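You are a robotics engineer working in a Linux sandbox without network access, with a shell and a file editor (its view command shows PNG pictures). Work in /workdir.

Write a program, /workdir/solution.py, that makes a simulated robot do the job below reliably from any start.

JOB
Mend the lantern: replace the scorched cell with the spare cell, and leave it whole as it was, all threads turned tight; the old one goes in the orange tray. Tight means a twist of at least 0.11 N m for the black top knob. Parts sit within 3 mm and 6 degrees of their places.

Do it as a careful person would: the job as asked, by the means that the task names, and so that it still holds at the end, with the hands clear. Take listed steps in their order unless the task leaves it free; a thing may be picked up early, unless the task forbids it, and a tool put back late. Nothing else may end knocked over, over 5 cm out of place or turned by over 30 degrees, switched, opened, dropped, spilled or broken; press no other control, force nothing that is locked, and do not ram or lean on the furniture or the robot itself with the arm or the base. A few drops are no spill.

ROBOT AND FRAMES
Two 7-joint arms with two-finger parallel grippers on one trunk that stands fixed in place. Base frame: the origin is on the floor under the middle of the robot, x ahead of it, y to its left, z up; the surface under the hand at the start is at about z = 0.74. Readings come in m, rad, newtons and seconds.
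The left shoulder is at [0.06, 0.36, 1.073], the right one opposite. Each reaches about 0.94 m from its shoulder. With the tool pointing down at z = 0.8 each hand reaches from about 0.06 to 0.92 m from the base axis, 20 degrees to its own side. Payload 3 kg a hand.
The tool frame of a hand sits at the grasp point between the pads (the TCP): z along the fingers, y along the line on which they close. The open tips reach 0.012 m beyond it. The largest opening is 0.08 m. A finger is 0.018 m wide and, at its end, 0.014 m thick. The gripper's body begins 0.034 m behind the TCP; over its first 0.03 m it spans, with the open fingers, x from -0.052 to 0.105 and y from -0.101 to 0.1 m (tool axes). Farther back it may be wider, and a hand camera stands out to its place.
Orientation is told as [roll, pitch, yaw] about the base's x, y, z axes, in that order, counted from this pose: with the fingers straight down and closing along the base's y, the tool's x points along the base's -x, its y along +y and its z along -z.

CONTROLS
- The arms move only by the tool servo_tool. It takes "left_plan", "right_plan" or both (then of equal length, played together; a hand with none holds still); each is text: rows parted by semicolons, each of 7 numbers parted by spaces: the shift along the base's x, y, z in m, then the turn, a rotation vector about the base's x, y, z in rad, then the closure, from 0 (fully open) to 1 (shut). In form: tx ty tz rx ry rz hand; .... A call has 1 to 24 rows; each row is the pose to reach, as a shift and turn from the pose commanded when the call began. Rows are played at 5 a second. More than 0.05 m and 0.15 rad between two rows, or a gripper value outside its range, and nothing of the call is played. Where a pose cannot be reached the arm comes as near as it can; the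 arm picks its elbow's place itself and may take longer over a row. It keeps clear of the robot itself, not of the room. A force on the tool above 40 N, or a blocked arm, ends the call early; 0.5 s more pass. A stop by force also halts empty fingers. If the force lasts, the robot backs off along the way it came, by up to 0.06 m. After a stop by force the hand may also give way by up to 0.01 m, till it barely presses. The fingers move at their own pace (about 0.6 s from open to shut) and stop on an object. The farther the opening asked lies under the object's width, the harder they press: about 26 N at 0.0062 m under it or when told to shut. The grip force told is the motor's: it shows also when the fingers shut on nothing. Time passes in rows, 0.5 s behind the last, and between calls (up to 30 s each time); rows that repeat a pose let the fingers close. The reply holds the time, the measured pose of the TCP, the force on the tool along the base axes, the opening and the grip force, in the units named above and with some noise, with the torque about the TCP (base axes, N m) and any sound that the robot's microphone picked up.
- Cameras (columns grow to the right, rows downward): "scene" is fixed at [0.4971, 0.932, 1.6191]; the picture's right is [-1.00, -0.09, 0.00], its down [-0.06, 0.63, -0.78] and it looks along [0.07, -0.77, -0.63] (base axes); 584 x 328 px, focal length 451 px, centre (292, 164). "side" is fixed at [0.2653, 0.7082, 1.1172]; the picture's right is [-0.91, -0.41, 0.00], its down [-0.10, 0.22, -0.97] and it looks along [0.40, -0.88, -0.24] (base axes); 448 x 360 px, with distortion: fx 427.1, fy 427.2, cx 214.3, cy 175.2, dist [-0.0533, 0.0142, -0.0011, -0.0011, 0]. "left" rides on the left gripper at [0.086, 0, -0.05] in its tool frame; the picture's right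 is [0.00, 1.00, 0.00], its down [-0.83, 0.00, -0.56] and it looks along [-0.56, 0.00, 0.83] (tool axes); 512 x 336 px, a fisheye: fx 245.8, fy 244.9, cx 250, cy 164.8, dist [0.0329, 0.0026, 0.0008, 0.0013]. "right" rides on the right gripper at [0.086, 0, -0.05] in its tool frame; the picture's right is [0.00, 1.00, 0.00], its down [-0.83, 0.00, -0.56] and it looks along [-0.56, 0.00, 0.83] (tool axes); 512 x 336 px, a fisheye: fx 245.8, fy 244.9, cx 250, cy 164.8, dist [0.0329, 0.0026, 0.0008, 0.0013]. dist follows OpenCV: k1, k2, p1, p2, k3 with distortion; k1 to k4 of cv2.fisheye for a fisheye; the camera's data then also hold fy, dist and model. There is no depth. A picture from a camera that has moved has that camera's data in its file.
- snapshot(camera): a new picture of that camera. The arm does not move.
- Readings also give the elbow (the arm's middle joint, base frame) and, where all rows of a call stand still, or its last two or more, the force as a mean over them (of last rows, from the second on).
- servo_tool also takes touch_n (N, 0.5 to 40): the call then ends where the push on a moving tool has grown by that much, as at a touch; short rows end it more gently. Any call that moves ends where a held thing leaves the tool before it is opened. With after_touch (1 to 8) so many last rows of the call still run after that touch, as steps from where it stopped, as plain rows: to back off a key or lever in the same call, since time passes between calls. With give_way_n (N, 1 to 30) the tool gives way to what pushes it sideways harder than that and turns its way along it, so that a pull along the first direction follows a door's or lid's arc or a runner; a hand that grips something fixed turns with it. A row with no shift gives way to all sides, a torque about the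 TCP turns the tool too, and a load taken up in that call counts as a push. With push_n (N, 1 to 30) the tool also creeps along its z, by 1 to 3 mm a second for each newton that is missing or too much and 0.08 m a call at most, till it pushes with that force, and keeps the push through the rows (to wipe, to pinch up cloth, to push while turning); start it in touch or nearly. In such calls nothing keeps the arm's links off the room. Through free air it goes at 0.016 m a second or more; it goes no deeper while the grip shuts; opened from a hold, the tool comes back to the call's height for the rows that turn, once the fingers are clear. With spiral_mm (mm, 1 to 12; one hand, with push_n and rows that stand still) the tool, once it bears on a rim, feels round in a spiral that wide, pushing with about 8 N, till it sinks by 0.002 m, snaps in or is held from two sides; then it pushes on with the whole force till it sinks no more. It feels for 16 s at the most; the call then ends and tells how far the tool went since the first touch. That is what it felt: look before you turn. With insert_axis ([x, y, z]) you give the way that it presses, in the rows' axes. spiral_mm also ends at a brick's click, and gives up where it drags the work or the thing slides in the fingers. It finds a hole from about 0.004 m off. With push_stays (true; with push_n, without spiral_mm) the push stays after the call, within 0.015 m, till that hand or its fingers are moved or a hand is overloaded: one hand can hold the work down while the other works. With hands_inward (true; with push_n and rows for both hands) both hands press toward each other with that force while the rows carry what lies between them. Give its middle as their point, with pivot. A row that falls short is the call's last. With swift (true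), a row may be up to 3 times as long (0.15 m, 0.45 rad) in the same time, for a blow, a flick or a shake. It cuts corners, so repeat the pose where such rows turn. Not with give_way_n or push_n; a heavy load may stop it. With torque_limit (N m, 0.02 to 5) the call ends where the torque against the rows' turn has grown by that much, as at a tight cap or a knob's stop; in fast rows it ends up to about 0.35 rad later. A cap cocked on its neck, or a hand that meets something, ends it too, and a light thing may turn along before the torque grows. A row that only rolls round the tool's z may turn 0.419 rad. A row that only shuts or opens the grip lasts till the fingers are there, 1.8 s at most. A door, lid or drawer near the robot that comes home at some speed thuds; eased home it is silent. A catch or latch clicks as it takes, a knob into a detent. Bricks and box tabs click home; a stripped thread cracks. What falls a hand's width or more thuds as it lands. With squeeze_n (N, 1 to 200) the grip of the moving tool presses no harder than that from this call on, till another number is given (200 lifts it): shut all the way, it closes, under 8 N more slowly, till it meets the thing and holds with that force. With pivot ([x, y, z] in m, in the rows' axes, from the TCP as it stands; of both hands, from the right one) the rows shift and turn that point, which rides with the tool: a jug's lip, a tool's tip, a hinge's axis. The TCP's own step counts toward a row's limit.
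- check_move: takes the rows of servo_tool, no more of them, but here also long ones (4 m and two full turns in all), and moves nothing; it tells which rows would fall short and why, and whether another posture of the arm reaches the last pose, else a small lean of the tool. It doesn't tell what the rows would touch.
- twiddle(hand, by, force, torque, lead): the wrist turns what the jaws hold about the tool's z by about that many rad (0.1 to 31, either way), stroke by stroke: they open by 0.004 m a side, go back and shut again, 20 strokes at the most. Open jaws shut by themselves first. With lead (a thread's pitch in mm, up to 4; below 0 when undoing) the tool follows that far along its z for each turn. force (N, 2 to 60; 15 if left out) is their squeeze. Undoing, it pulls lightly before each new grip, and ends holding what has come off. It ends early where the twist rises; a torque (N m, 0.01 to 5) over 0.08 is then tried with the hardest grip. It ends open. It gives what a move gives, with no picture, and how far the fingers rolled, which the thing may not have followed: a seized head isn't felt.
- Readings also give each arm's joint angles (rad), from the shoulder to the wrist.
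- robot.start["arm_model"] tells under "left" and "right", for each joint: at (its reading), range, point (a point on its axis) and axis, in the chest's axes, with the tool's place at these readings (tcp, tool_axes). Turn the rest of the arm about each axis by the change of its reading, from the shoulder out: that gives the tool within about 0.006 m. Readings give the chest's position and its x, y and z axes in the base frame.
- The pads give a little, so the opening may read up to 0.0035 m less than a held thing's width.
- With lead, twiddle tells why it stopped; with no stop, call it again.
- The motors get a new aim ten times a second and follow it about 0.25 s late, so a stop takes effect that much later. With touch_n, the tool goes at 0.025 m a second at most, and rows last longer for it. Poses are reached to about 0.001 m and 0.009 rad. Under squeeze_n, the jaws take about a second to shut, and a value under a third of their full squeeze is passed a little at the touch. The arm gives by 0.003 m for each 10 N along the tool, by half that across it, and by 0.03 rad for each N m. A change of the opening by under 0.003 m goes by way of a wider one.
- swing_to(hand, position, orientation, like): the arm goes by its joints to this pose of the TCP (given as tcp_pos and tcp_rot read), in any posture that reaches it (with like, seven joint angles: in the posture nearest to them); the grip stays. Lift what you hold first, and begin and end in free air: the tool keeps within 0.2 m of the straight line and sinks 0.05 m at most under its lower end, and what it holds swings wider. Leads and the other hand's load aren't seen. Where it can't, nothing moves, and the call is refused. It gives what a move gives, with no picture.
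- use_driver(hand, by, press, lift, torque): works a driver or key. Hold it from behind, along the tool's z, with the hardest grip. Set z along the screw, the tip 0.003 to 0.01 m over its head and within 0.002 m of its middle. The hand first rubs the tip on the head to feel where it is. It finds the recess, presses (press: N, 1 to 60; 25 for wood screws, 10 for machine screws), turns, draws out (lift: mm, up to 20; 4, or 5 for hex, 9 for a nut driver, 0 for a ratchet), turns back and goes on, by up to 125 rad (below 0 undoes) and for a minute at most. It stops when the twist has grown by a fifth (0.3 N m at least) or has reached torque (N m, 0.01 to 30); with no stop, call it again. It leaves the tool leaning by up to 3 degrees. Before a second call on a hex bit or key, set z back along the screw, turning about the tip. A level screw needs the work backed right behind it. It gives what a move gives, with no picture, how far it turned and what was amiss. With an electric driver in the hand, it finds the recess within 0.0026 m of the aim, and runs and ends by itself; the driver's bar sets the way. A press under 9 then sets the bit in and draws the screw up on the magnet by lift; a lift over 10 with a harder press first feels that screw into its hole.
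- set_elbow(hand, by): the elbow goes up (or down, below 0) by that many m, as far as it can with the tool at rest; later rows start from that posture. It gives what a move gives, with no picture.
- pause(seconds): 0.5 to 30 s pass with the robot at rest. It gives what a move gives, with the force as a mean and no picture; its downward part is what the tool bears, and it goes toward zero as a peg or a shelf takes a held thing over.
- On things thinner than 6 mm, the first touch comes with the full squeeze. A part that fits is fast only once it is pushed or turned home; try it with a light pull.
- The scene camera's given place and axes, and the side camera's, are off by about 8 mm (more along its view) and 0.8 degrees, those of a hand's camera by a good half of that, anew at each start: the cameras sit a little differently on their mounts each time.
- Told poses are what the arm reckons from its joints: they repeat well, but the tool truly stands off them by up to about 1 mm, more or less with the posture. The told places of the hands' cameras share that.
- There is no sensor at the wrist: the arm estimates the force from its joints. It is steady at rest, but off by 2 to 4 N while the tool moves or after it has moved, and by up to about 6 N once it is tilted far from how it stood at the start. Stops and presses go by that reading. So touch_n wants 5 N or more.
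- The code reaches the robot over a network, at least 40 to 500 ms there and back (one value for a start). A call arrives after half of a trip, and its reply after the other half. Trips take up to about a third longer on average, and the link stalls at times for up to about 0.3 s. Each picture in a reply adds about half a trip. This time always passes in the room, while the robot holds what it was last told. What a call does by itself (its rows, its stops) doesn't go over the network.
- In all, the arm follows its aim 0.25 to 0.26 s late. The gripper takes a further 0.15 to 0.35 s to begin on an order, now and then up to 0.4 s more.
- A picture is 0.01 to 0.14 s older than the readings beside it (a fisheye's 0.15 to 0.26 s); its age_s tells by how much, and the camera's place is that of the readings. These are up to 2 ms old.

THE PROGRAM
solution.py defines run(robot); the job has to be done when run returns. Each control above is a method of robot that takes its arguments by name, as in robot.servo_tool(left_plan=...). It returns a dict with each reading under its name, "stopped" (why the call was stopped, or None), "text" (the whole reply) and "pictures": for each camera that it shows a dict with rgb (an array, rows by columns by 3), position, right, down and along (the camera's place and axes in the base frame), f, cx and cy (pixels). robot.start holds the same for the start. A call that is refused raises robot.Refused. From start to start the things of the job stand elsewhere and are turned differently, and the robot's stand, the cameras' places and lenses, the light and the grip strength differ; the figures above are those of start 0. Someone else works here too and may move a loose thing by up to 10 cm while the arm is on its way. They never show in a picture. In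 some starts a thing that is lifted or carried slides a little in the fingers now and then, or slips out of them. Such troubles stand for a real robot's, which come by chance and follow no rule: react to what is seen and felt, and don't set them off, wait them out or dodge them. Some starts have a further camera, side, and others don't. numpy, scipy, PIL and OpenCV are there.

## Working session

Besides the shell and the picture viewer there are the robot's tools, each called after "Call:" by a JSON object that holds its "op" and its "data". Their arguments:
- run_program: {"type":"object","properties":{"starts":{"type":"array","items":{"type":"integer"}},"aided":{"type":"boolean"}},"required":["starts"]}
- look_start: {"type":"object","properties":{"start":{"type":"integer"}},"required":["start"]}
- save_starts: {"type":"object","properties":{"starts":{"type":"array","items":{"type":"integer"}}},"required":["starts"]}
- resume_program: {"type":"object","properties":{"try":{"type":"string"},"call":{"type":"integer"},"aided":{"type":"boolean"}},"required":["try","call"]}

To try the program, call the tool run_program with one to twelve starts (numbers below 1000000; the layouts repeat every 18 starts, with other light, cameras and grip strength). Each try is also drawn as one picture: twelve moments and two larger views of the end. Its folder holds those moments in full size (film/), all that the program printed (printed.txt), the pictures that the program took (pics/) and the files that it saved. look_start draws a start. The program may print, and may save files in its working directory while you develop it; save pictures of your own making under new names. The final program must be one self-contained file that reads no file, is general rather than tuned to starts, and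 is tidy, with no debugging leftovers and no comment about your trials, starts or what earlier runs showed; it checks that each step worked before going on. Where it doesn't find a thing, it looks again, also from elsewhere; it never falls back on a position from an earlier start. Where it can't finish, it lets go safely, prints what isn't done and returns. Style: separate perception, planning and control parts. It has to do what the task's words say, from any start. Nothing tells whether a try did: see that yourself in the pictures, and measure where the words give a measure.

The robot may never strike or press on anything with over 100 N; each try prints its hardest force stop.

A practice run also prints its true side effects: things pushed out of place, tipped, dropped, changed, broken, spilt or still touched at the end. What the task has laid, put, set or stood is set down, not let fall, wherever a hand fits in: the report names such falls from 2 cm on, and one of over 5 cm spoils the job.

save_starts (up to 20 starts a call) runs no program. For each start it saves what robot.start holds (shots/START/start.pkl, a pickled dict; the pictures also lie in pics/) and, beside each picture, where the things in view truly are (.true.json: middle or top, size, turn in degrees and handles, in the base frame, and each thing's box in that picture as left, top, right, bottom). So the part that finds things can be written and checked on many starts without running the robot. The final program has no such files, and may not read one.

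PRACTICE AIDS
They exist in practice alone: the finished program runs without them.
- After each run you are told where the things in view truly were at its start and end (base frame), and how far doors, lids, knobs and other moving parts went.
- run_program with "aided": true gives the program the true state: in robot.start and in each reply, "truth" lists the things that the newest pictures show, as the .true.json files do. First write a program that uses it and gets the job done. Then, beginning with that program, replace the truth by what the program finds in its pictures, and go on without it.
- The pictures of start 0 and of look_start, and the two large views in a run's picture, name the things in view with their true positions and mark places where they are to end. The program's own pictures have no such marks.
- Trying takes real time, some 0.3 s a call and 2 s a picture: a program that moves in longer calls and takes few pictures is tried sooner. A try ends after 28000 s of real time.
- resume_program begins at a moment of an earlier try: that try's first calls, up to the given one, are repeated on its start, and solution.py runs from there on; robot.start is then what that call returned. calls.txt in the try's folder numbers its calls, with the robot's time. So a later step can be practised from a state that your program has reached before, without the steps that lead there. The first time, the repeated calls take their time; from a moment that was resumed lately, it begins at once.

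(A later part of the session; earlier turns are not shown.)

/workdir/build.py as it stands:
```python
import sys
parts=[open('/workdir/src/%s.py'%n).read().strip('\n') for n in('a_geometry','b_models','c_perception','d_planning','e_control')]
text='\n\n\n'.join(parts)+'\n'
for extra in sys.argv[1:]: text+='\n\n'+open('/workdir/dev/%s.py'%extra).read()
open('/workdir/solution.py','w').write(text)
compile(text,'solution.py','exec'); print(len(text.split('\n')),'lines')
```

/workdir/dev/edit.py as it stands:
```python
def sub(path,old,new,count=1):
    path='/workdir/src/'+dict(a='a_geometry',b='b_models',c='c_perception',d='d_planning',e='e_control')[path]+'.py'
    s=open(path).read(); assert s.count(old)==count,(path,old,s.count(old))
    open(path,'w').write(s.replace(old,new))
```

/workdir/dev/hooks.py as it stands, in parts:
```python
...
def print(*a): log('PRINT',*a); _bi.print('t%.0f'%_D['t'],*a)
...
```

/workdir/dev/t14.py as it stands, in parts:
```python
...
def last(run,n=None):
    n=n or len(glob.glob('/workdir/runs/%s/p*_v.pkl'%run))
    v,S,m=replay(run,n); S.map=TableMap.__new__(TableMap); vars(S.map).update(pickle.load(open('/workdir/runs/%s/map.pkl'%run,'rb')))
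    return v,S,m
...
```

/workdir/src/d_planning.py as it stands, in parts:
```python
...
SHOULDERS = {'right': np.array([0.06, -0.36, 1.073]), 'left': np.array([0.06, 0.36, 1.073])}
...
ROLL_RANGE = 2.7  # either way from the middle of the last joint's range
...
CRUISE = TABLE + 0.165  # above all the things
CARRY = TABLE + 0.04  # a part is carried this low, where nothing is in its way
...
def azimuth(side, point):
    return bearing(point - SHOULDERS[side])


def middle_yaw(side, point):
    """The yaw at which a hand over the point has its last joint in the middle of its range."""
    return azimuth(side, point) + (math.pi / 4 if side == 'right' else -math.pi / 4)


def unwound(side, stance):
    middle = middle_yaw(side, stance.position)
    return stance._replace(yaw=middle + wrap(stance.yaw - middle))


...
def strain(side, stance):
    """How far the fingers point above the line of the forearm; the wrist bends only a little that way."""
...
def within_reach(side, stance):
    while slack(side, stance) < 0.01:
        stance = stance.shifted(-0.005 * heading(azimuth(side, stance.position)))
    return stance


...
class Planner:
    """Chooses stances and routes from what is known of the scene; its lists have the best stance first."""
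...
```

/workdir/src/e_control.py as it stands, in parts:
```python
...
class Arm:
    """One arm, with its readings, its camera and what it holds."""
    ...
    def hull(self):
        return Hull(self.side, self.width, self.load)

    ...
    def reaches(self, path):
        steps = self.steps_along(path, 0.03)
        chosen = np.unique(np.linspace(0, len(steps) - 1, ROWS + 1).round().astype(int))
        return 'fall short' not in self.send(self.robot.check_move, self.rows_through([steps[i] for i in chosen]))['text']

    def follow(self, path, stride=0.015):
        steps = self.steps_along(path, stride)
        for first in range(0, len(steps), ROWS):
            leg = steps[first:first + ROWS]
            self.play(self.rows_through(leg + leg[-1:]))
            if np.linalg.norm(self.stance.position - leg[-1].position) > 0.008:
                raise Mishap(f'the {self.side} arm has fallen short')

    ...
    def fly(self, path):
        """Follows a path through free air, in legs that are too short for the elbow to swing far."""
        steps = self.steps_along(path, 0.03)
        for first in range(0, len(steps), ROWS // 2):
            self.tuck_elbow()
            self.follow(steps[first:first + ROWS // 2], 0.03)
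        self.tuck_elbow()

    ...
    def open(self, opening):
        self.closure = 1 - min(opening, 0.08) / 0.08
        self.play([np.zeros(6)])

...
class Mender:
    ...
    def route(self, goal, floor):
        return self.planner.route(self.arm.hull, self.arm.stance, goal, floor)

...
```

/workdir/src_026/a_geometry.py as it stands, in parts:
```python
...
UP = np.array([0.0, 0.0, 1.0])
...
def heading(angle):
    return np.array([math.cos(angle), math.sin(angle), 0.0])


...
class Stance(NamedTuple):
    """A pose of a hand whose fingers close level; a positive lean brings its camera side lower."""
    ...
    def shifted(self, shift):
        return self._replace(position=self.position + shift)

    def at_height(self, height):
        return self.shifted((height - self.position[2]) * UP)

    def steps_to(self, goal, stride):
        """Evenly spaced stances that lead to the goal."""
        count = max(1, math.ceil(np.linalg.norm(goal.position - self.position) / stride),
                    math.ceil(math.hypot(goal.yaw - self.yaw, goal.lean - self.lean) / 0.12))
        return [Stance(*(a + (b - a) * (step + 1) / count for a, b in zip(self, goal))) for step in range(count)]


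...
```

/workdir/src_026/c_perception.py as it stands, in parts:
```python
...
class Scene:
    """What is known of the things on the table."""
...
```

Call:
{"op": "run_program", "data": {"starts": [3,12,14,19,2,4,6,9,11,13,15,16], "aided": true}}

```text
start 3: the program ran to its end; ended at 586 s after 387 calls; force stops 0; side effects: none; picture: runs/028_start3/film.png
truly, at the start (base frame, m): green lantern foot middle [0.726, -0.144, 0.806], turned -146.0 degrees; spare cell middle [0.833, -0.19, 0.772], turned -65.0 degrees; lantern hood middle [0.704, -0.159, 0.809], turned -146.0 degrees; black top knob middle [0.704, -0.159, 0.874], turned -146.0 degrees; scrap top [0.88, 0.024, 0.744], turned -90.0 degrees; spare cell stand middle [0.78, -0.426, 0.752], turned -90.0 degrees
truly, at the end (base frame, m): green lantern foot middle [0.723, -0.149, 0.806], turned -136.0 degrees; purple cell middle [0.7, -0.184, 0.786], turned -136.0 degrees; purple cell middle [0.721, -0.164, 0.786], turned -136.0 degrees; spare cell middle [0.693, -0.156, 0.786], turned 160.0 degrees; white lamp deck middle [0.699, 0.001, 0.757], turned -125.0 degrees; lantern hood middle [0.561, -0.259, 0.795], turned -129.0 degrees; black top knob middle [0.56, -0.08, 0.75], turned -23.0 degrees; scorched cell middle [0.884, 0.029, 0.753], turned 88.0 degrees; scrap top [0.88, 0.024, 0.744], turned -90.0 degrees; black terminal lug middle [0.63, 0.604, 0.76], turned -90.0 degrees
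t262 Trouble: the hood has slipped out of the fingers.
t448 Trouble: the scorched cell has slipped out of the fingers.
t566 Trouble: the spare cell has slipped out of the fingers.
t586 The lantern is mended.

start 12: the program ran to its end; ended at 681 s after 461 calls; force stops 0; side effects: none; picture: runs/028_start12/film.png
truly, at the start (base frame, m): green lantern foot middle [0.636, -0.143, 0.806], turned -68.0 degrees; spare cell middle [0.781, -0.258, 0.772], turned -94.0 degrees; lantern hood middle [0.646, -0.167, 0.809], turned -68.0 degrees; black top knob middle [0.646, -0.167, 0.874], turned -68.0 degrees; scrap top [0.865, -0.095, 0.744], turned 179.0 degrees; spare cell stand middle [0.78, -0.376, 0.752], turned -90.0 degrees
truly, at the end (base frame, m): green lantern foot middle [0.637, -0.144, 0.806], turned -65.0 degrees; purple cell middle [0.662, -0.177, 0.786], turned -65.0 degrees; purple cell middle [0.649, -0.151, 0.786], turned -65.0 degrees; spare cell middle [0.632, -0.175, 0.786], turned -157.0 degrees; white lamp deck middle [0.519, -0.041, 0.757], turned -47.0 degrees; lantern hood middle [0.587, -0.293, 0.772], turned 116.0 degrees; black top knob middle [0.48, -0.16, 0.75], turned 53.0 degrees; scorched cell middle [0.871, -0.095, 0.753], turned 88.0 degrees; scrap top [0.865, -0.095, 0.744], turned 179.0 degrees; copper link middle [0.555, 0.65, 0.745], turned -90.0 degrees
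t266 Trouble: the hood has slipped out of the fingers.
t361 Trouble: the scorched cell has slipped out of the fingers.
t471 Trouble: the spare cell has slipped out of the fingers.
t566 Trouble: the spare cell has slipped out of the fingers.
t680 The lantern is mended.

start 14: the program ran to its end; ended at 799 s after 509 calls; force stops 0; side effects: none; picture: runs/028_start14/film.png
truly, at the start (base frame, m): green lantern foot middle [0.658, -0.155, 0.806], turned -27.0 degrees; spare cell middle [0.554, -0.297, 0.772], turned -169.0 degrees; lantern hood middle [0.681, -0.166, 0.809], turned -27.0 degrees; black top knob middle [0.681, -0.166, 0.874], turned -27.0 degrees; scrap top [0.83, 0.074, 0.744], turned -90.0 degrees; orange tray middle [0.83, 0.074, 0.754], turned -90.0 degrees; spare cell stand middle [0.73, -0.376, 0.752], turned -90.0 degrees
truly, at the end (base frame, m): green lantern foot middle [0.662, -0.159, 0.806], turned -18.0 degrees; purple cell middle [0.703, -0.164, 0.786], turned -18.0 degrees; purple cell middle [0.676, -0.154, 0.786], turned -18.0 degrees; spare cell middle [0.681, -0.184, 0.786], turned -51.0 degrees; white lamp deck middle [0.66, -0.001, 0.757], turned -4.0 degrees; lantern hood middle [0.618, -0.417, 0.795], turned 27.0 degrees; black top knob middle [0.519, -0.141, 0.75], turned 100.0 degrees; scorched cell middle [0.832, 0.076, 0.753], turned -81.0 degrees; scrap top [0.83, 0.074, 0.744], turned -90.0 degrees; copper link middle [0.505, 0.65, 0.745], turned -90.0 degrees; black terminal lug middle [0.58, 0.654, 0.76], turned -90.0 degrees
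t264 Trouble: the hood has slipped out of the fingers.
t409 Trouble: the scorched cell has slipped out of the fingers.
t464 Trouble: the right arm has no way there.
t575 Trouble: the spare cell has slipped out of the fingers.
t680 Trouble: the spare cell has slipped out of the fingers.
t799 The lantern is mended.

start 19: the program ran to its end; ended at 738 s after 482 calls; force stops 0; side effects: none; picture: runs/028_start19/film.png
truly, at the start (base frame, m): green lantern foot middle [0.796, -0.133, 0.806], turned -75.0 degrees; spare cell middle [0.577, -0.268, 0.772], turned 146.0 degrees; lantern hood middle [0.803, -0.159, 0.809], turned -75.0 degrees; black top knob middle [0.803, -0.159, 0.874], turned -75.0 degrees; scrap top [0.822, 0.036, 0.744], turned -12.0 degrees; spare cell stand middle [0.78, -0.276, 0.752], turned -90.0 degrees
truly, at the end (base frame, m): green lantern foot middle [0.797, -0.136, 0.806], turned -77.0 degrees; purple cell middle [0.814, -0.174, 0.786], turned -77.0 degrees; purple cell middle [0.807, -0.145, 0.786], turned -77.0 degrees; spare cell middle [0.786, -0.164, 0.786], turned -33.0 degrees; white lamp deck middle [0.642, 0.04, 0.757], turned -58.0 degrees; lantern hood middle [0.599, -0.218, 0.772], turned 68.0 degrees; black top knob middle [0.641, -0.099, 0.75], turned -18.0 degrees; scorched cell middle [0.824, 0.037, 0.753], turned 78.0 degrees; scrap top [0.822, 0.036, 0.744], turned -11.0 degrees
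t259 Trouble: the hood has slipped out of the fingers.
t359 Trouble: the scorched cell has slipped out of the fingers.
t524 Trouble: the spare cell has slipped out of the fingers.
t618 Trouble: the spare cell has slipped out of the fingers.
t738 The lantern is mended.

start 2: the program ran to its end; ended at 794 s after 543 calls; force stops 0; side effects: none; picture: runs/028_start2/film.png
truly, at the start (base frame, m): green lantern foot middle [0.72, -0.119, 0.806], turned -125.0 degrees; spare cell middle [0.794, -0.264, 0.772], turned -63.0 degrees; lantern hood middle [0.706, -0.14, 0.809], turned -125.0 degrees; black top knob middle [0.706, -0.14, 0.874], turned -125.0 degrees; scrap top [0.83, 0.174, 0.744], turned -90.0 degrees; orange tray middle [0.83, 0.174, 0.754], turned -90.0 degrees; spare cell stand middle [0.798, -0.304, 0.752], turned -108.0 degrees
truly, at the end (base frame, m): green lantern foot middle [0.724, -0.118, 0.806], turned -122.0 degrees; purple cell middle [0.709, -0.158, 0.786], turned -122.0 degrees; purple cell middle [0.725, -0.132, 0.786], turned -122.0 degrees; spare cell middle [0.696, -0.131, 0.786], turned -34.0 degrees; white lamp deck middle [0.539, -0.041, 0.757], turned -111.0 degrees; lantern hood middle [0.619, 0.058, 0.795], turned -2.0 degrees; black top knob middle [0.559, -0.22, 0.75], turned -87.0 degrees; scorched cell middle [0.835, 0.173, 0.753], turned 76.0 degrees; scrap top [0.83, 0.174, 0.744], turned -90.0 degrees
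t236 Trouble: the hood has slipped out of the fingers.
t423 Trouble: the scorched cell has slipped out of the fingers.
t523 Trouble: the spare cell has slipped out of the fingers.
t626 Trouble: the spare cell has slipped out of the fingers.
t794 The lantern is mended.

start 4: the program ran to its end; ended at 962 s after 592 calls; force stops 0; side effects: none; picture: runs/028_start4/film.png
truly, at the start (base frame, m): green lantern foot middle [0.693, -0.132, 0.806], turned -113.0 degrees; spare cell middle [0.805, -0.141, 0.772], turned 96.0 degrees; lantern hood middle [0.683, -0.156, 0.809], turned -113.0 degrees; black top knob middle [0.683, -0.156, 0.874], turned -113.0 degrees; scrap top [0.83, 0.174, 0.744], turned -90.0 degrees; orange tray middle [0.83, 0.174, 0.754], turned -90.0 degrees; spare cell stand middle [0.73, -0.276, 0.752], turned -90.0 degrees
truly, at the end (base frame, m): green lantern foot middle [0.692, -0.134, 0.806], turned -114.0 degrees; purple cell middle [0.683, -0.174, 0.786], turned -114.0 degrees; purple cell middle [0.695, -0.148, 0.786], turned -114.0 degrees; spare cell middle [0.666, -0.151, 0.786], turned 125.0 degrees; white lamp deck middle [0.519, -0.201, 0.757], turned -23.0 degrees; lantern hood middle [0.617, -0.382, 0.772], turned -150.0 degrees; black top knob middle [0.581, -0.021, 0.75], turned -52.0 degrees; scorched cell middle [0.831, 0.173, 0.753], turned -83.0 degrees; scrap top [0.83, 0.174, 0.744], turned -90.0 degrees
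t262 Trouble: the hood has slipped out of the fingers.
t454 Trouble: the scorched cell has slipped out of the fingers.
t500 Trouble: the scorched cell has slipped out of the fingers.
t658 Trouble: the spare cell has slipped out of the fingers.
t710 Trouble: the spare cell has slipped out of the fingers.
t815 Trouble: the spare cell has slipped out of the fingers.
t962 The lantern is mended.

start 6: the program ran to its end; ended at 636 s after 609 calls; force stops 0; side effects: none; picture: runs/028_start6/film.png
truly, at the start (base frame, m): green lantern foot middle [0.699, -0.035, 0.806], turned -169.0 degrees; spare cell middle [0.659, -0.384, 0.772], turned 90.0 degrees; lantern hood middle [0.673, -0.04, 0.809], turned -169.0 degrees; black top knob middle [0.673, -0.04, 0.874], turned -169.0 degrees; scrap top [0.83, 0.124, 0.744], turned -90.0 degrees; spare cell stand middle [0.73, -0.326, 0.752], turned -90.0 degrees
truly, at the end (base frame, m): green lantern foot middle [0.698, -0.036, 0.806], turned -167.0 degrees; purple cell middle [0.66, -0.054, 0.786], turned -167.0 degrees; purple cell middle [0.689, -0.047, 0.786], turned -167.0 degrees; spare cell middle [0.66, -0.161, 0.772], turned 22.0 degrees; white lamp deck middle [0.759, -0.181, 0.757], turned 179.0 degrees; lantern hood middle [0.52, -0.118, 0.795], turned -150.0 degrees; black top knob middle [0.581, 0.099, 0.75], turned -42.0 degrees; scorched cell middle [0.832, 0.121, 0.753], turned 93.0 degrees; scrap top [0.83, 0.124, 0.744], turned -90.0 degrees; spare cell stand middle [0.73, -0.326, 0.752], turned -90.0 degrees; lantern leaflet middle [0.988, -0.208, 0.873], turned -93.0 degrees; orange tray middle [0.83, 0.124, 0.754], turned -90.0 degrees
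t263 Trouble: the hood has slipped out of the fingers.
t446 Trouble: the scorched cell has slipped out of the fingers.
t556 Trouble: the right arm has fallen short.
t556 Trouble: the right arm has no way there.
t556 Trouble: the right arm has no way there.
t556 Trouble: the right arm has no way there.
t556 Trouble: the right arm has no way there.
t556 Trouble: the right arm has no way there.
t556 Trouble: the right arm has no way there.
t556 Trouble: the right arm has no way there.
t636 Not done: put the spare cell in.

start 9: the program ran to its end; ended at 654 s after 451 calls; force stops 0; side effects: none; picture: runs/028_start9/film.png
truly, at the start (base frame, m): green lantern foot middle [0.792, -0.139, 0.806], turned -59.0 degrees; spare cell middle [0.823, -0.388, 0.772], turned 135.0 degrees; lantern hood middle [0.805, -0.161, 0.809], turned -59.0 degrees; black top knob middle [0.805, -0.161, 0.874], turned -59.0 degrees; scrap top [0.83, 0.074, 0.744], turned -90.0 degrees; orange tray middle [0.83, 0.074, 0.754], turned -90.0 degrees
truly, at the end (base frame, m): green lantern foot middle [0.791, -0.143, 0.806], turned -55.0 degrees; purple cell middle [0.821, -0.171, 0.786], turned -55.0 degrees; purple cell middle [0.805, -0.147, 0.786], turned -55.0 degrees; spare cell middle [0.792, -0.174, 0.786], turned -36.0 degrees; white lamp deck middle [0.679, -0.019, 0.757], turned -40.0 degrees; lantern hood middle [0.6, -0.358, 0.795], turned -70.0 degrees; black top knob middle [0.639, -0.199, 0.75], turned -10.0 degrees; scorched cell middle [0.836, 0.077, 0.753], turned 97.0 degrees; scrap top [0.83, 0.074, 0.744], turned -90.0 degrees; copper link middle [0.505, 0.65, 0.745], turned -90.0 degrees; black terminal lug middle [0.58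, 0.654, 0.76], turned -90.0 degrees
t234 Trouble: the hood has slipped out of the fingers.
t368 Trouble: the scorched cell has slipped out of the fingers.
t475 Trouble: the spare cell has slipped out of the fingers.
t586 Trouble: the spare cell has slipped out of the fingers.
t654 The lantern is mended.

start 11: the program ran to its end; ended at 964 s after 511 calls; force stops 0; side effects: none; picture: runs/028_start11/film.png
truly, at the start (base frame, m): green lantern foot middle [0.668, -0.003, 0.806], turned -93.0 degrees; spare cell middle [0.718, -0.109, 0.772], turned -9.0 degrees; lantern hood middle [0.667, -0.029, 0.809], turned -93.0 degrees; black top knob middle [0.667, -0.029, 0.874], turned -93.0 degrees; scrap top [0.83, 0.174, 0.744], turned -90.0 degrees; orange tray middle [0.83, 0.174, 0.754], turned -90.0 degrees; spare cell stand middle [0.73, -0.276, 0.752], turned -90.0 degrees
truly, at the end (base frame, m): green lantern foot middle [0.673, -0.004, 0.806], turned -89.0 degrees; purple cell middle [0.682, -0.044, 0.786], turned -89.0 degrees; purple cell middle [0.681, -0.015, 0.786], turned -89.0 degrees; spare cell middle [0.656, -0.03, 0.786], turned 94.0 degrees; white lamp deck middle [0.6, -0.261, 0.757], turned -110.0 degrees; lantern hood middle [0.519, 0.119, 0.795], turned -153.0 degrees; black top knob middle [0.521, -0.101, 0.75], turned 14.0 degrees; scorched cell middle [0.83, 0.17, 0.753], turned 76.0 degrees; scrap top [0.83, 0.174, 0.744], turned -90.0 degrees
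t322 Trouble: the hood has slipped out of the fingers.
t550 Trouble: the scorched cell has slipped out of the fingers.
t684 Trouble: the spare cell has slipped out of the fingers.
t756 Trouble: the spare cell has slipped out of the fingers.
t964 The lantern is mended.

start 13: the program ran to its end; ended at 893 s after 533 calls; force stops 0; side effects: none; picture: runs/028_start13/film.png
truly, at the start (base frame, m): green lantern foot middle [0.736, -0.012, 0.806], turned -56.0 degrees; spare cell middle [0.759, -0.19, 0.772], turned 156.0 degrees; lantern hood middle [0.751, -0.033, 0.809], turned -56.0 degrees; black top knob middle [0.751, -0.033, 0.874], turned -56.0 degrees; scrap top [0.83, 0.174, 0.744], turned -90.0 degrees; spare cell stand middle [0.73, -0.276, 0.752], turned -90.0 degrees; lantern leaflet middle [0.982, -0.129, 0.873], turned -82.0 degrees
truly, at the end (base frame, m): green lantern foot middle [0.739, -0.009, 0.806], turned -57.0 degrees; purple cell middle [0.769, -0.038, 0.786], turned -57.0 degrees; purple cell middle [0.753, -0.014, 0.786], turned -57.0 degrees; spare cell middle [0.74, -0.04, 0.786], turned 3.0 degrees; white lamp deck middle [0.579, -0.141, 0.757], turned -59.0 degrees; lantern hood middle [0.619, -0.32, 0.795], turned -79.0 degrees; black top knob middle [0.6, 0.04, 0.75], turned 72.0 degrees; scorched cell middle [0.839, 0.178, 0.753], turned -104.0 degrees; scrap top [0.83, 0.174, 0.744], turned -90.0 degrees
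t288 Trouble: the hood has slipped out of the fingers.
t486 Trouble: the scorched cell has slipped out of the fingers.
t550 Trouble: the scorched cell has slipped out of the fingers.
t682 Trouble: the spare cell has slipped out of the fingers.
t807 Trouble: the spare cell has slipped out of the fingers.
t893 The lantern is mended.

start 15: the program ran to its end; ended at 732 s after 484 calls; force stops 0; side effects: none; picture: runs/028_start15/film.png
truly, at the start (base frame, m): green lantern foot middle [0.618, -0.232, 0.806], turned -86.0 degrees; spare cell middle [0.651, -0.385, 0.772], turned 28.0 degrees; lantern hood middle [0.62, -0.258, 0.809], turned -86.0 degrees; black top knob middle [0.62, -0.258, 0.874], turned -86.0 degrees; scrap top [0.813, -0.246, 0.744], turned -83.0 degrees; spare cell stand middle [0.73, -0.426, 0.752], turned -90.0 degrees
truly, at the end (base frame, m): green lantern foot middle [0.621, -0.233, 0.806], turned -82.0 degrees; purple cell middle [0.635, -0.272, 0.786], turned -82.0 degrees; purple cell middle [0.631, -0.243, 0.786], turned -82.0 degrees; spare cell middle [0.608, -0.261, 0.786], turned 30.0 degrees; white lamp deck middle [0.6, -0.08, 0.757], turned -63.0 degrees; lantern hood middle [0.446, -0.352, 0.772], turned -133.0 degrees; black top knob middle [0.5, -0.14, 0.75], turned 39.0 degrees; scorched cell middle [0.814, -0.246, 0.753], turned -82.0 degrees; scrap top [0.813, -0.246, 0.744], turned -83.0 degrees; copper link middle [0.505, 0.6, 0.745], turned -90.0 degrees; black terminal lug middle [0.58, 0.604, 0.76], turned -90.0 degrees
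t254 Trouble: the hood has slipped out of the fingers.
t344 Trouble: the scorched cell has slipped out of the fingers.
t446 Trouble: the spare cell has slipped out of the fingers.
t560 Trouble: the spare cell has slipped out of the fingers.
t732 The lantern is mended.

start 16: the program ran to its end; ended at 798 s after 562 calls; force stops 0; side effects: none; picture: runs/028_start16/film.png
truly, at the start (base frame, m): green lantern foot middle [0.66, -0.302, 0.806], turned -61.0 degrees; spare cell middle [0.696, -0.148, 0.772], turned 129.0 degrees; lantern hood middle [0.672, -0.324, 0.809], turned -61.0 degrees; black top knob middle [0.672, -0.324, 0.874], turned -61.0 degrees; scrap top [0.83, -0.026, 0.744], turned -90.0 degrees; orange tray middle [0.83, -0.026, 0.754], turned -90.0 degrees; spare cell stand middle [0.73, -0.476, 0.752], turned -90.0 degrees
truly, at the end (base frame, m): green lantern foot middle [0.655, -0.304, 0.806], turned -66.0 degrees; purple cell middle [0.679, -0.337, 0.786], turned -66.0 degrees; purple cell middle [0.667, -0.311, 0.786], turned -65.0 degrees; spare cell middle [0.65, -0.335, 0.786], turned 161.0 degrees; white lamp deck middle [0.52, -0.24, 0.757], turned -52.0 degrees; lantern hood middle [0.659, -0.54, 0.795], turned -111.0 degrees; black top knob middle [0.56, -0.46, 0.75], turned 38.0 degrees; scorched cell middle [0.835, -0.026, 0.753], turned 94.0 degrees; scrap top [0.83, -0.026, 0.744], turned -90.0 degrees; copper link middle [0.505, 0.55, 0.745], turned -90.0 degrees; black terminal lug middle [0.58, 0.554, 0.76], turned -90.0 degrees; red terminal lug middle [0.58, 0.651, 0.76], turned -90.0 degrees
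t243 Trouble: the hood has slipped out of the fingers.
t389 Trouble: the scorched cell has slipped out of the fingers.
t493 Trouble: the spare cell has slipped out of the fingers.
t584 Trouble: the spare cell has slipped out of the fingers.
t642 Trouble: the spare cell has slipped out of the fingers.
t730 Trouble: the spare cell has slipped out of the fingers.
t798 The lantern is mended.
```

```bash
cd /workdir && awk '/^t5[0-9][0-9] .*put_in spare/,0' runs/028_start6/log.txt | cut -c1-250 | uniq -f2 | head -70; grep -h QMAX runs/028_*/log.txt; grep FORCE runs/028_*/log.txt | cut -c1-220 | head -30
```

```text
t510 c341 put_in spare cell
t510 c341  insert spare cell
t519 c344   pick spare cell
t524 c347    approach [42: S(0.6570 -0.3866 0.7910 y43 l35)] 0.9050 -> S(0.6570 -0.3866 0.7910 y43 l35) S(0.6568 -0.3869 0.9194 y43 l17) cpu0.0
t524 c348      look p077 right S(0.6568 -0.3869 0.9194 y43 l17)
t524 c348    check spare cell -> True knob[0.2 -1.2 -0.1] hood[0.4 -0.2 -0.1] deck[0.7 -1.2 0.2] old[-1.2 -1. -3.8] tilt90/90 spare[0.5 -0.7 0.5] foot[0.3 -1.1] y1/-167 cpu0.2
t536 c352    lower 0.8410 -> False S(0.6572 -0.3867 0.8406 y42 l35) cpu0.0
t536 c353      look p078 right S(0.6572 -0.3867 0.8406 y42 l35)
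t536 c353    check spare cell -> True knob[0.2 -1.2 -0.1] hood[0.4 -0.2 -0.1] deck[-0.2 -2.  0.1] old[-1.2 -1. -3.8] tilt90/90 spare[0.7 -0.5 0.3] foot[0.3 -1.1] y1/-167 cpu0.2
t543 c357    lower 0.7908 -> False S(0.6570 -0.3867 0.7906 y43 l35) cpu0.0
t549 c362    grip spare cell -> None w0.0178 cpu0.0
t550 c364      look p079 right S(0.6569 -0.3853 0.8320 y43 l35)
t550 c364      fit_held True [-0.5 -0.6 -0.2] lean34.9
t550 c364    check None -> True knob[0.2 -1.2 -0.1] hood[0.4 -0.2 -0.1] deck[-0.4 -1.9 0.1] old[-1.2 -1. -3.8] tilt90/90 spare*[0.4 0.2 0.1] foot[0.3 -1.1] y1/-167 cpu0.1
t555 c365     ELBOW [0.276, -0.1821, 1.241] [0.796, 0.789, -0.367, 1.508, 2.684, -0.572, -1.803] [0.6588, -0.1636, 0.8838] [0.002, -0.609, -0.412]
t556 c366     ELBOW [0.2701, -0.168, 1.2341] [0.878, 0.826, -0.494, 1.484, 2.852, -0.567, -1.89] [0.6576, -0.1589, 0.8837] [0.016, -0.614, -0.445]
t556 c366     !  ['right hand out of reach, approached as far as the arm can: row 1 (row 1: joint 5, 6 at its end (1 is at the shoulder); s'] [0.6576, -0.1589, 0.8837] [-0.7, 1.9, -0.1]
t556 c366 PRINT Trouble: the right arm has fallen short.
t556 c366 park spare cell right
t556 c367    check_move right hand would fall short: row 4, 5, 6, 7, 8, 9, 10, 11, 12, 13, 14, 15, 16, 17, 18, 19, 20, 21, 22, 23, 24 (row 4: joint 5, 6 at its end (1 is at the shoulde
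t556 c368    check_move right hand would fall short: row 4, 5, 6, 7, 8, 9, 10, 11, 12, 13, 14, 15, 16, 17, 18, 19, 20, 21 (row 4: joint 5, 6 at its end (1 is at the shoulder); short by
t556 c369    check_move right hand would fall short: row 5, 6, 7, 9, 10, 11, 12, 13, 14, 15, 16, 17, 18, 19, 20, 21 (row 5: joint 5, 6 at its end (1 is at the shoulder); short by 0.011
t556 c370    check_move right hand would fall short: row 10, 11, 12, 13, 14, 15, 16, 17, 18, 19, 20, 21, 22 (row 10: joint 5, 6 at its end (1 is at the shoulder); short by 0.02 m and 0
t556 c371    check_move right hand would fall short: row 4, 5, 6, 7, 8, 9, 10, 11, 12, 13, 14, 15, 16, 17, 18, 19, 20, 21, 22 (row 4: joint 5, 6 at its end (1 is at the shoulder); shor
t556 c372    check_move right hand would fall short: row 13, 14, 15, 16, 17, 18, 19, 20, 21, 22, 23, 24 (row 13: joint 5, 6 at its end (1 is at the shoulder); short by 0.034 m and 0.10
t556 c373    check_move right hand would fall short: row 12, 13, 14, 15, 16, 17, 18, 19 (row 12: joint 5, 6 at its end (1 is at the shoulder); short by 0.01 m and 0.035 rad; another po
t556 c374    check_move right hand would fall short: row 5, 6, 7, 8, 9, 10, 11, 12, 13, 14, 15, 16, 17, 18, 19, 20, 21, 22 (row 5: joint 5, 6 at its end (1 is at the shoulder); short b
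t556 c375    check_move right hand would fall short: row 14, 15, 16, 17, 18 (row 14: joint 5, 6 at its end (1 is at the shoulder); short by 0.029 m and 0.105 rad; another posture of th
t556 c376    check_move right hand would fall short: row 11, 12, 13, 14, 15, 16, 17, 18, 19 (row 11: joint 5, 6 at its end (1 is at the shoulder); short by 0.02 m and 0.07 rad; another
t556 c377    check_move right hand would fall short: row 6, 9, 10, 11, 12, 13, 14, 15, 16, 17, 18, 19, 20, 21, 22 (row 6: joint 5, 6 at its end (1 is at the shoulder); short by 0.02 m 
t556 c378    check_move right hand would fall short: row 15, 16, 17, 18, 19, 20 (row 15: joint 5, 6 at its end (1 is at the shoulder); short by 0.021 m and 0.07 rad; another posture of
t556 c379    check_move right hand would fall short: row 5, 6, 7, 8, 10, 11, 12, 13, 14, 15, 16, 17, 18, 19, 20, 21 (row 5: joint 5, 6 at its end (1 is at the shoulder); short by 0.011
t556 c380    check_move right hand would fall short: row 12, 13, 14, 15, 16, 17, 18, 19, 20, 21, 22, 23, 24 (row 12: joint 5, 6 at its end (1 is at the shoulder); short by 0.03 m and 0
t556 c381    check_move right hand would fall short: row 12, 13, 14, 15, 16, 17, 18, 19, 20 (row 12: joint 5, 6 at its end (1 is at the shoulder); short by 0.01 m and 0.035 rad; anothe
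t556 c382    check_move right hand would fall short: row 5, 6, 7, 8, 9, 10, 11, 12, 13, 14, 15, 16, 17, 18, 19, 20, 21, 22, 23, 24 (row 5: joint 5, 6 at its end (1 is at the shoulder);
t556 c383    check_move right hand would fall short: row 3, 4, 5, 6, 7, 8, 9, 10, 11, 12, 13, 14, 15, 16, 17, 18, 19, 20, 21 (row 3: joint 5, 6 at its end (1 is at the shoulder); short
t556 c384    check_move right hand would fall short: row 11, 12, 13, 14, 15, 16, 17, 18, 19, 20, 21, 22, 23 (row 11: joint 5, 6 at its end (1 is at the shoulder); short by 0.011 m and 
t556 c385    check_move right hand would fall short: row 5, 6, 7, 10, 11, 12, 13, 14, 15, 16, 17, 18, 19, 20, 21, 22, 23 (row 5: joint 5, 6 at its end (1 is at the shoulder); short by 
t556 c386    check_move right hand would fall short: row 13, 14, 15, 16, 17, 18, 19, 20 (row 13: joint 5, 6 at its end (1 is at the shoulder); short by 0.02 m and 0.07 rad; another pos
t556 c387    check_move right hand would fall short: row 4, 5, 6, 7, 8, 9, 10, 11, 12, 13, 14, 15, 16, 17, 18, 19, 20, 21 (row 4: joint 5, 6 at its end (1 is at the shoulder); short by
t556 c388    check_move right hand would fall short: row 14, 15, 16, 17, 18, 19, 20, 21, 22 (row 14: joint 5, 6 at its end (1 is at the shoulder); short by 0.021 m and 0.07 rad; anothe
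t556 c389    check_move right hand would fall short: row 10, 11, 12, 13, 14, 15, 16, 17, 18, 19, 20, 21, 22, 23 (row 10: joint 5, 6 at its end (1 is at the shoulder); short by 0.029 m 
t556 c390    check_move right hand would fall short: row 11, 12, 13, 14, 15, 16, 17, 18, 19, 20, 21, 22, 23, 24 (row 11: joint 5, 6 at its end (1 is at the shoulder); short by 0.011 m 
t556 c391    check_move right hand would fall short: row 13, 14, 15, 16, 17, 18, 19, 20, 21 (row 13: joint 5, 6 at its end (1 is at the shoulder); short by 0.02 m and 0.052 rad; anothe
t556 c392    check_move right hand would fall short: row 5, 6, 7, 9, 10, 11, 12, 13, 14, 15, 16, 17, 18, 19, 20, 21, 22, 23 (row 5: joint 5, 6 at its end (1 is at the shoulder); short 
t556 c393    check_move right hand would fall short: row 12, 13, 14, 15, 16, 17, 18, 19, 20, 21, 22, 23, 24 (row 12: joint 5, 6 at its end (1 is at the shoulder); short by 0.02 m and 0
t556 c394    check_move right hand would fall short: row 10, 11, 12, 13, 14, 15, 16, 17, 18, 19, 20, 21, 22, 23, 24 (row 10: joint 5, 6 at its end (1 is at the shoulder); short by 0.01
t556 c395    check_move right hand would fall short: row 12, 13, 14, 15, 16, 17, 18, 19, 20, 21, 22, 23, 24 (row 12: joint 5, 6 at its end (1 is at the shoulder); short by 0.021 m and 
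t556 c396    check_move right hand would fall short: row 13, 14, 15, 16, 17, 18, 19, 20, 21, 22, 23 (row 13: joint 5, 6 at its end (1 is at the shoulder); short by 0.031 m and 0.087 ra
t556 c396 PRINT Trouble: the right arm has no way there.
t556 c396 park spare cell right
t556 c397    check_move right hand would fall short: row 4, 5, 6, 7, 8, 9, 10, 11, 12, 13, 14, 15, 16, 17, 18, 19, 20, 21, 22, 23, 24 (row 4: joint 5, 6 at its end (1 is at the shoulde
t556 c398    check_move right hand would fall short: row 4, 5, 6, 7, 8, 9, 10, 11, 12, 13, 14, 15, 16, 17, 18, 19, 20, 21 (row 4: joint 5, 6 at its end (1 is at the shoulder); short by
t556 c399    check_move right hand would fall short: row 5, 6, 7, 9, 10, 11, 12, 13, 14, 15, 16, 17, 18, 19, 20, 21 (row 5: joint 5, 6 at its end (1 is at the shoulder); short by 0.011
t556 c400    check_move right hand would fall short: row 10, 11, 12, 13, 14, 15, 16, 17, 18, 19, 20, 21, 22 (row 10: joint 5, 6 at its end (1 is at the shoulder); short by 0.02 m and 0
t556 c401    check_move right hand would fall short: row 4, 5, 6, 7, 8, 9, 10, 11, 12, 13, 14, 15, 16, 17, 18, 19, 20, 21, 22 (row 4: joint 5, 6 at its end (1 is at the shoulder); shor
t556 c402    check_move right hand would fall short: row 13, 14, 15, 16, 17, 18, 19, 20, 21, 22, 23, 24 (row 13: joint 5, 6 at its end (1 is at the shoulder); short by 0.034 m and 0.10
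t556 c403    check_move right hand would fall short: row 12, 13, 14, 15, 16, 17, 18, 19 (row 12: joint 5, 6 at its end (1 is at the shoulder); short by 0.01 m and 0.035 rad; another po
t556 c404    check_move right hand would fall short: row 5, 6, 7, 8, 9, 10, 11, 12, 13, 14, 15, 16, 17, 18, 19, 20, 21, 22 (row 5: joint 5, 6 at its end (1 is at the shoulder); short b
t556 c405    check_move right hand would fall short: row 14, 15, 16, 17, 18 (row 14: joint 5, 6 at its end (1 is at the shoulder); short by 0.029 m and 0.105 rad; another posture of th
t556 c406    check_move right hand would fall short: row 11, 12, 13, 14, 15, 16, 17, 18, 19 (row 11: joint 5, 6 at its end (1 is at the shoulder); short by 0.02 m and 0.07 rad; another
t556 c407    check_move right hand would fall short: row 6, 9, 10, 11, 12, 13, 14, 15, 16, 17, 18, 19, 20, 21, 22 (row 6: joint 5, 6 at its end (1 is at the shoulder); short by 0.02 m 
t556 c408    check_move right hand would fall short: row 15, 16, 17, 18, 19, 20 (row 15: joint 5, 6 at its end (1 is at the shoulder); short by 0.021 m and 0.07 rad; another posture of
t556 c409    check_move right hand would fall short: row 5, 6, 7, 8, 10, 11, 12, 13, 14, 15, 16, 17, 18, 19, 20, 21 (row 5: joint 5, 6 at its end (1 is at the shoulder); short by 0.011
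t556 c410    check_move right hand would fall short: row 12, 13, 14, 15, 16, 17, 18, 19, 20, 21, 22, 23, 24 (row 12: joint 5, 6 at its end (1 is at the shoulder); short by 0.03 m and 0
t556 c411    check_move right hand would fall short: row 12, 13, 14, 15, 16, 17, 18, 19, 20 (row 12: joint 5, 6 at its end (1 is at the shoulder); short by 0.01 m and 0.035 rad; anothe
t556 c412    check_move right hand would fall short: row 5, 6, 7, 8, 9, 10, 11, 12, 13, 14, 15, 16, 17, 18, 19, 20, 21, 22, 23, 24 (row 5: joint 5, 6 at its end (1 is at the shoulder);
t556 c413    check_move right hand would fall short: row 3, 4, 5, 6, 7, 8, 9, 10, 11, 12, 13, 14, 15, 16, 17, 18, 19, 20, 21 (row 3: joint 5, 6 at its end (1 is at the shoulder); short
t556 c414    check_move right hand would fall short: row 11, 12, 13, 14, 15, 16, 17, 18, 19, 20, 21, 22, 23 (row 11: joint 5, 6 at its end (1 is at the shoulder); short by 0.011 m and 
t556 c415    check_move right hand would fall short: row 5, 6, 7, 10, 11, 12, 13, 14, 15, 16, 17, 18, 19, 20, 21, 22, 23 (row 5: joint 5, 6 at its end (1 is at the shoulder); short by 
t964 c511 QMAX [2.3  1.28 2.53 2.56 1.88 1.58 3.03 0.37]
t680 c461 QMAX [0.82 1.39 1.03 2.61 1.48 1.49 2.54 0.48]
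t893 c533 QMAX [2.35 1.29 2.33 2.56 2.06 1.61 2.67 0.55]
t799 c509 QMAX [1.36 1.38 1.12 2.58 1.47 1.5  2.5  0.57]
t732 c484 QMAX [2.12 1.41 2.45 2.66 2.86 1.61 2.68 0.44]
t798 c562 QMAX [1.27 1.28 1.34 2.55 1.22 1.49 2.85 0.49]
t738 c482 QMAX [1.   1.34 0.94 2.73 1.28 1.6  2.58 0.51]
t794 c543 QMAX [2.28 1.13 2.52 2.56 1.02 1.61 2.66 0.41]
t586 c387 QMAX [1.51 1.36 1.11 2.56 0.72 1.61 2.69 0.48]
t962 c592 QMAX [1.24 1.22 0.88 2.56 1.35 1.64 2.69 0.51]
t636 c609 QMAX [0.96 1.05 0.78 2.6  2.85 1.62 2.63 0.42]
t654 c451 QMAX [1.98 1.42 1.26 2.56 1.47 1.62 2.58 0.5 ]
```

```bash
cd /workdir && cat > dev/probe_unwind.py <<'E'
def run(robot):
    side='right'; last={}
    read=Arm.read
    def read2(self,reply): read(self,reply); last.update(reply)
    Arm.read=read2
    arm=Arm(robot,side); arm.closure=1
    def st(tag): print(tag,last['t'],last[side+'_tcp_pos'],last[side+'_tcp_rot'],last[side+'_joint angles'],last[side+'_elbow'],last[side+'_width'],(last.get('stopped') or '')[:100])
    st('start')
    for z in(.95,1.02,1.1):
        try: arm.follow([arm.stance.at_height(z)],0.03)
        except Mishap as m: print(m)
        st('risen')
    goal=Stance(np.array([.5,-.25,1.1]),0.)
    r=robot.swing_to(hand=side,position=list(goal.position),orientation=[0,0,0],like=[0,-0.3,0,2.3,0,1.1,0]); arm.read(r); st('swung'); print(r['text'][:600])
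    arm.follow([arm.stance.at_height(1.0)]); st('after')
E
python build.py probe_unwind
```

```text
1958 lines
```

Call:
{"op": "resume_program", "data": {"try": "028_start6", "call": 366, "aided": true}}

```text
start 6: the program crashed; ended at 560 s after 4 calls; force stops 0; side effects: ln cell2 is still touched; picture: runs/029_start6/film.png
truly, at the start (base frame, m): green lantern foot middle [0.699, -0.035, 0.806], turned -169.0 degrees; spare cell middle [0.659, -0.384, 0.772], turned 90.0 degrees; lantern hood middle [0.673, -0.04, 0.809], turned -169.0 degrees; black top knob middle [0.673, -0.04, 0.874], turned -169.0 degrees; scrap top [0.83, 0.124, 0.744], turned -90.0 degrees; spare cell stand middle [0.73, -0.326, 0.752], turned -90.0 degrees
truly, at the end (base frame, m): green lantern foot middle [0.698, -0.036, 0.806], turned -167.0 degrees; purple cell middle [0.66, -0.054, 0.786], turned -167.0 degrees; purple cell middle [0.689, -0.047, 0.786], turned -167.0 degrees; spare cell middle [0.657, -0.162, 0.891], turned 23.0 degrees; white lamp deck middle [0.759, -0.181, 0.757], turned 179.0 degrees; lantern hood middle [0.52, -0.12, 0.795], turned -153.0 degrees; black top knob middle [0.581, 0.099, 0.75], turned -42.0 degrees; scorched cell middle [0.832, 0.121, 0.753], turned 93.0 degrees; scrap top [0.83, 0.124, 0.744], turned -90.0 degrees; spare cell stand middle [0.73, -0.326, 0.752], turned -90.0 degrees; lantern leaflet middle [0.988, -0.208, 0.873], turned -93.0 degrees; orange tray middle [0.83, 0.124, 0.754], turned -90.0 degrees; copper link middle [0.505, 0.7, 0.745], turned -90.0 degrees
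start 555.8 [0.6576, -0.159, 0.8835] [0.016, -0.614, -0.445] [0.878, 0.826, -0.494, 1.484, 2.852, -0.567, -1.89] [0.27, -0.168, 1.2339] 0.0178 
the right arm has fallen short
risen 557.5 [0.6567, -0.1598, 0.8935] [0.011, -0.621, -0.436] [0.885, 0.805, -0.497, 1.496, 2.834, -0.574, -1.888] [0.266, -0.1699, 1.24] 0.0178 
the right arm has fallen short
risen 558.4 [0.656, -0.1606, 0.9007] [0.012, -0.621, -0.438] [0.881, 0.787, -0.492, 1.501, 2.827, -0.581, -1.894] [0.265, -0.1731, 1.2451] 0.0178 
the right arm has fallen short
risen 559.3 [0.6542, -0.1608, 0.9101] [0.016, -0.628, -0.431] [0.892, 0.761, -0.499, 1.522, 2.813, -0.578, -1.89] [0.2601, -0.174, 1.2519] 0.0178 
Traceback (most recent call last):
  File "solution.py", line 1956, in run
    r=robot.swing_to(hand=side,position=list(goal.position),orientation=[0,0,0],like=[0,-0.3,0,2.3,0,1.1,0]); arm.read(r); st('swung'); print(r['text'][:600])
Refused: it found no way there; nothing moved
```

```bash
cd /workdir && grep -n "def fly" -A8 src/e_control.py && grep -n "^t55[6-9]\|^t5[6-9][0-9]\|^t6" runs/028_start6/log.txt | grep -v check_move | cut -c1-230 | tail -22
cat > dev/probe_unwind.py <<'E'
def run(robot):
    side='right'; last={}
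    read=Arm.read
    def read2(self,reply): read(self,reply); last.update(reply)
    Arm.read=read2
    arm=Arm(robot,side); arm.closure=1
    def st(tag): print(tag,last['t'],last[side+'_tcp_pos'],last[side+'_tcp_rot'],last[side+'_joint angles'],last[side+'_elbow'],last[side+'_width'],(last.get('stopped') or '')[:100])
    st('start'); p=arm.stance.position
    like=[0,0.3,0,1.8,0,1.1,0]
    for pos,rot,lk in((p+.1*UP,[0,0,arm.stance.yaw],like),(p+.1*UP,[0,0,arm.stance.yaw],None),(p+.2*UP,[0,0,0.8],like),(p+.2*UP,[0,0,0.8],None),(p+.1*UP,[0,-.61,arm.stance.yaw],like),(p+.1*UP,[0,-.61,arm.stance.yaw],None),(p+.02*UP,[0,-.61,arm.stance.yaw],None)):
        try:
            r=robot.swing_to(hand=side,position=[float(x) for x in pos],orientation=[float(x) for x in rot],**({'like':lk} if lk else {})); arm.read(r); st('swung %s %s %s'%(pos,rot,lk)); print(r['text'][:200]); break
        except robot.Refused as e: print('refused',pos,rot,lk,e)
    try: arm.follow([arm.stance.at_height(1.05)._replace(lean=0)],0.03)
    except Mishap as m: print(m)
    st('after')
E
python build.py probe_unwind
```

```text
100:    def fly(self, path):
101-        """Follows a path through free air, in legs that are too short for the elbow to swing far."""
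102-        steps = self.steps_along(path, 0.03)
103-        for first in range(0, len(steps), ROWS // 2):
104-            self.tuck_elbow()
105-            self.follow(steps[first:first + ROWS // 2], 0.03)
106-        self.tuck_elbow()
107-
108-    def settle(self, goal):
269:t556 c396 park spare cell right
300:t556 c426 PRINT Trouble: the right arm has no way there.
301:t556 c426 park spare cell right
332:t556 c456 PRINT Trouble: the right arm has no way there.
333:t556 c456 park spare cell right
364:t556 c486 PRINT Trouble: the right arm has no way there.
365:t556 c486 park spare cell right
396:t556 c516 PRINT Trouble: the right arm has no way there.
397:t556 c516 park spare cell right
428:t556 c546 PRINT Trouble: the right arm has no way there.
429:t556 c546 park spare cell right
460:t556 c576 PRINT Trouble: the right arm has no way there.
461:t556 c576 retire
462:t556 c576  park spare cell right
493:t632 c607    ELBOW [0.2839, -0.1792, 1.2271] [0.764, 0.833, -0.302, 1.496, 2.602, -0.576, -1.684] [0.657, -0.1599, 0.859] [0.009, -0.6, -0.447]
494:t632 c607    ! stopped in row 11 (right hand): the force on the tool changed by as mu [] [0.657, -0.1599, 0.859] [-3.0, 3.2, -0.6]
495:t632 c607  lower 0.7400 -> True S(0.6570 -0.1599 0.8590 y-25 l34) cpu0.0
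496:t635 c608    ELBOW [0.2829, -0.1778, 1.228] [0.775, 0.833, -0.311, 1.501, 2.595, -0.565, -1.672] [0.6581, -0.1597, 0.8595] [0.014, -0.609, -0.449]
497:t636 c609    ELBOW [0.269, -0.166, 1.2331] [0.888, 0.831, -0.503, 1.48, 2.845, -0.576, -1.883] [0.6571, -0.1587, 0.8844] [0.002, -0.622, -0.44]
498:t636 c609    !  ['right hand out of reach, approached as far as the arm can: row 3 (row 3: joint 5, 6 at its end (1 is at the shoulder); s'] [0.6571, -0.1587, 0.8844] [-1.3, 2.4, -0.3]
499:t636 c609 PRINT Not done: put the spare cell in.
500:t636 c609 QMAX [0.96 1.05 0.78 2.6  2.85 1.62 2.63 0.42]
1959 lines
```

Call:
{"op": "resume_program", "data": {"try": "028_start6", "call": 366, "aided": true}}

```text
start 6: the program ran to its end; ended at 559 s after 8 calls; force stops 0; side effects: ln cell2 is still touched; picture: runs/030_start6/film.png
truly, at the start (base frame, m): green lantern foot middle [0.699, -0.035, 0.806], turned -169.0 degrees; spare cell middle [0.659, -0.384, 0.772], turned 90.0 degrees; lantern hood middle [0.673, -0.04, 0.809], turned -169.0 degrees; black top knob middle [0.673, -0.04, 0.874], turned -169.0 degrees; scrap top [0.83, 0.124, 0.744], turned -90.0 degrees; spare cell stand middle [0.73, -0.326, 0.752], turned -90.0 degrees
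truly, at the end (base frame, m): green lantern foot middle [0.698, -0.036, 0.806], turned -167.0 degrees; purple cell middle [0.66, -0.054, 0.786], turned -167.0 degrees; purple cell middle [0.689, -0.047, 0.786], turned -167.0 degrees; spare cell middle [0.659, -0.161, 0.867], turned 22.0 degrees; white lamp deck middle [0.759, -0.181, 0.757], turned 179.0 degrees; lantern hood middle [0.52, -0.12, 0.795], turned -153.0 degrees; black top knob middle [0.581, 0.099, 0.75], turned -42.0 degrees; scorched cell middle [0.832, 0.121, 0.753], turned 93.0 degrees; scrap top [0.83, 0.124, 0.744], turned -90.0 degrees; spare cell stand middle [0.73, -0.326, 0.752], turned -90.0 degrees; lantern leaflet middle [0.988, -0.208, 0.873], turned -93.0 degrees; orange tray middle [0.83, 0.124, 0.754], turned -90.0 degrees; copper link middle [0.505, 0.7, 0.745], turned -90.0 degrees
start 555.8 [0.6576, -0.159, 0.8835] [0.016, -0.614, -0.445] [0.878, 0.826, -0.494, 1.484, 2.852, -0.567, -1.89] [0.27, -0.168, 1.2339] 0.0178 
refused [ 0.6576 -0.159   0.9835] [0, 0, -0.4357812110914623] [0, 0.3, 0, 1.8, 0, 1.1, 0] it found no way there; nothing moved
refused [ 0.6576 -0.159   0.9835] [0, 0, -0.4357812110914623] None it found no way there; nothing moved
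refused [ 0.6576 -0.159   1.0835] [0, 0, 0.8] [0, 0.3, 0, 1.8, 0, 1.1, 0] it found no way there; nothing moved
refused [ 0.6576 -0.159   1.0835] [0, 0, 0.8] None it found no way there; nothing moved
refused [ 0.6576 -0.159   0.9835] [0, -0.61, -0.4357812110914623] [0, 0.3, 0, 1.8, 0, 1.1, 0] it found no way there; nothing moved
refused [ 0.6576 -0.159   0.9835] [0, -0.61, -0.4357812110914623] None it found no way there; nothing moved
refused [ 0.6576 -0.159   0.9035] [0, -0.61, -0.4357812110914623] None it found no way there; nothing moved
the right arm has fallen short
after 558.9 [0.657, -0.1594, 0.8861] [0.011, -0.606, -0.443] [0.866, 0.819, -0.482, 1.48, 2.852, -0.579, -1.901] [0.271, -0.1709, 1.236] 0.0178
```

```bash
cd /workdir/dev && cat > e30.py <<'E'
from edit import sub
sub('d','''def looking_at(side''','''def at_ease(side, stance):
    """A stance in reach that leans so little that the wrist keeps clear of being straight, where it may flip over."""
    stance = within_reach(side, stance)
    while strain(side, stance) > -0.15 and abs(stance.lean) > 0.05:
        stance = stance._replace(lean=0.8 * stance.lean)
    return stance


def looking_at(side''')
sub('d','''        path = [start] + [within_reach(hull.side, step) for step in start.steps_to(goal, 0.03)[:-1]] + [goal]
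''','''        path = [start] + [at_ease(hull.side, step) for step in [start] + start.steps_to(goal, 0.03)] + [goal]
''')
E
python e30.py
cat > probe_flip.py <<'E'
def run(robot):
    side='right'; last={}; out=open('log.txt','w')
    read=Arm.read
    def read2(self,reply): read(self,reply); last.update(reply)
    Arm.read=read2
    arm=Arm(robot,side); P=Planner(Scene()); rng=np.random.default_rng(int(abs(robot.start['left_tcp_pos'][0]*1e4+robot.start['right_tcp_pos'][1]*1e7)))
    def st(): q=last[side+'_joint angles']; return 'q1%+.1f q3%+.1f q5%+.2f q6%+.2f ey%+.2f'%(q[0],q[2],q[4],q[5],last[side+'_elbow'][1])
    for n in range(45):
        p=np.array([rng.uniform(.5,.66),rng.uniform(-.5,-.25),.805]); phi=rng.choice([rng.uniform(-.25,.25),rng.uniform(-1,1)])
        lean=rng.choice([35,35,35,-50])
        if lean<0: phi=-1+.5*phi; p[2]=.77
        g=unwound(side,Stance(p,azimuth(side,p)+phi+math.pi*(lean<0),math.radians(lean)))
        if abs(g.yaw-middle_yaw(side,p))>ROLL_RANGE: continue
        line='d%.2f phi%4.0f l%d strain%.2f'%(np.linalg.norm((p-SHOULDERS[side])[:2]),math.degrees(phi),lean,strain(side,g))
        try:
            floor=rng.choice([CARRY,CRUISE])
            path=P.route(arm.hull,arm.stance,g._replace(lean=min(g.lean,.3)),floor)
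            if not arm.reaches(path+[path[-1]._replace(lean=g.lean),g]): out.write(line+' NOWAY '+st()+'\n'); continue
            arm.fly(path); line+=' | over '+st()
            arm.fly(P.route(arm.hull,arm.stance,g,floor)); arm.follow([g]); line+=' | there '+st()
            arm.follow([g.shifted(.036*UP),g.shifted(.036*UP-.04*heading(g.yaw))]); line+=' | out '+st()
        except Mishap as m: line+=' MISHAP %s '%m+st()
        out.write(line+'\n'); out.flush()
E
cd ..; python build.py probe_flip
```

```text
1974 lines
```

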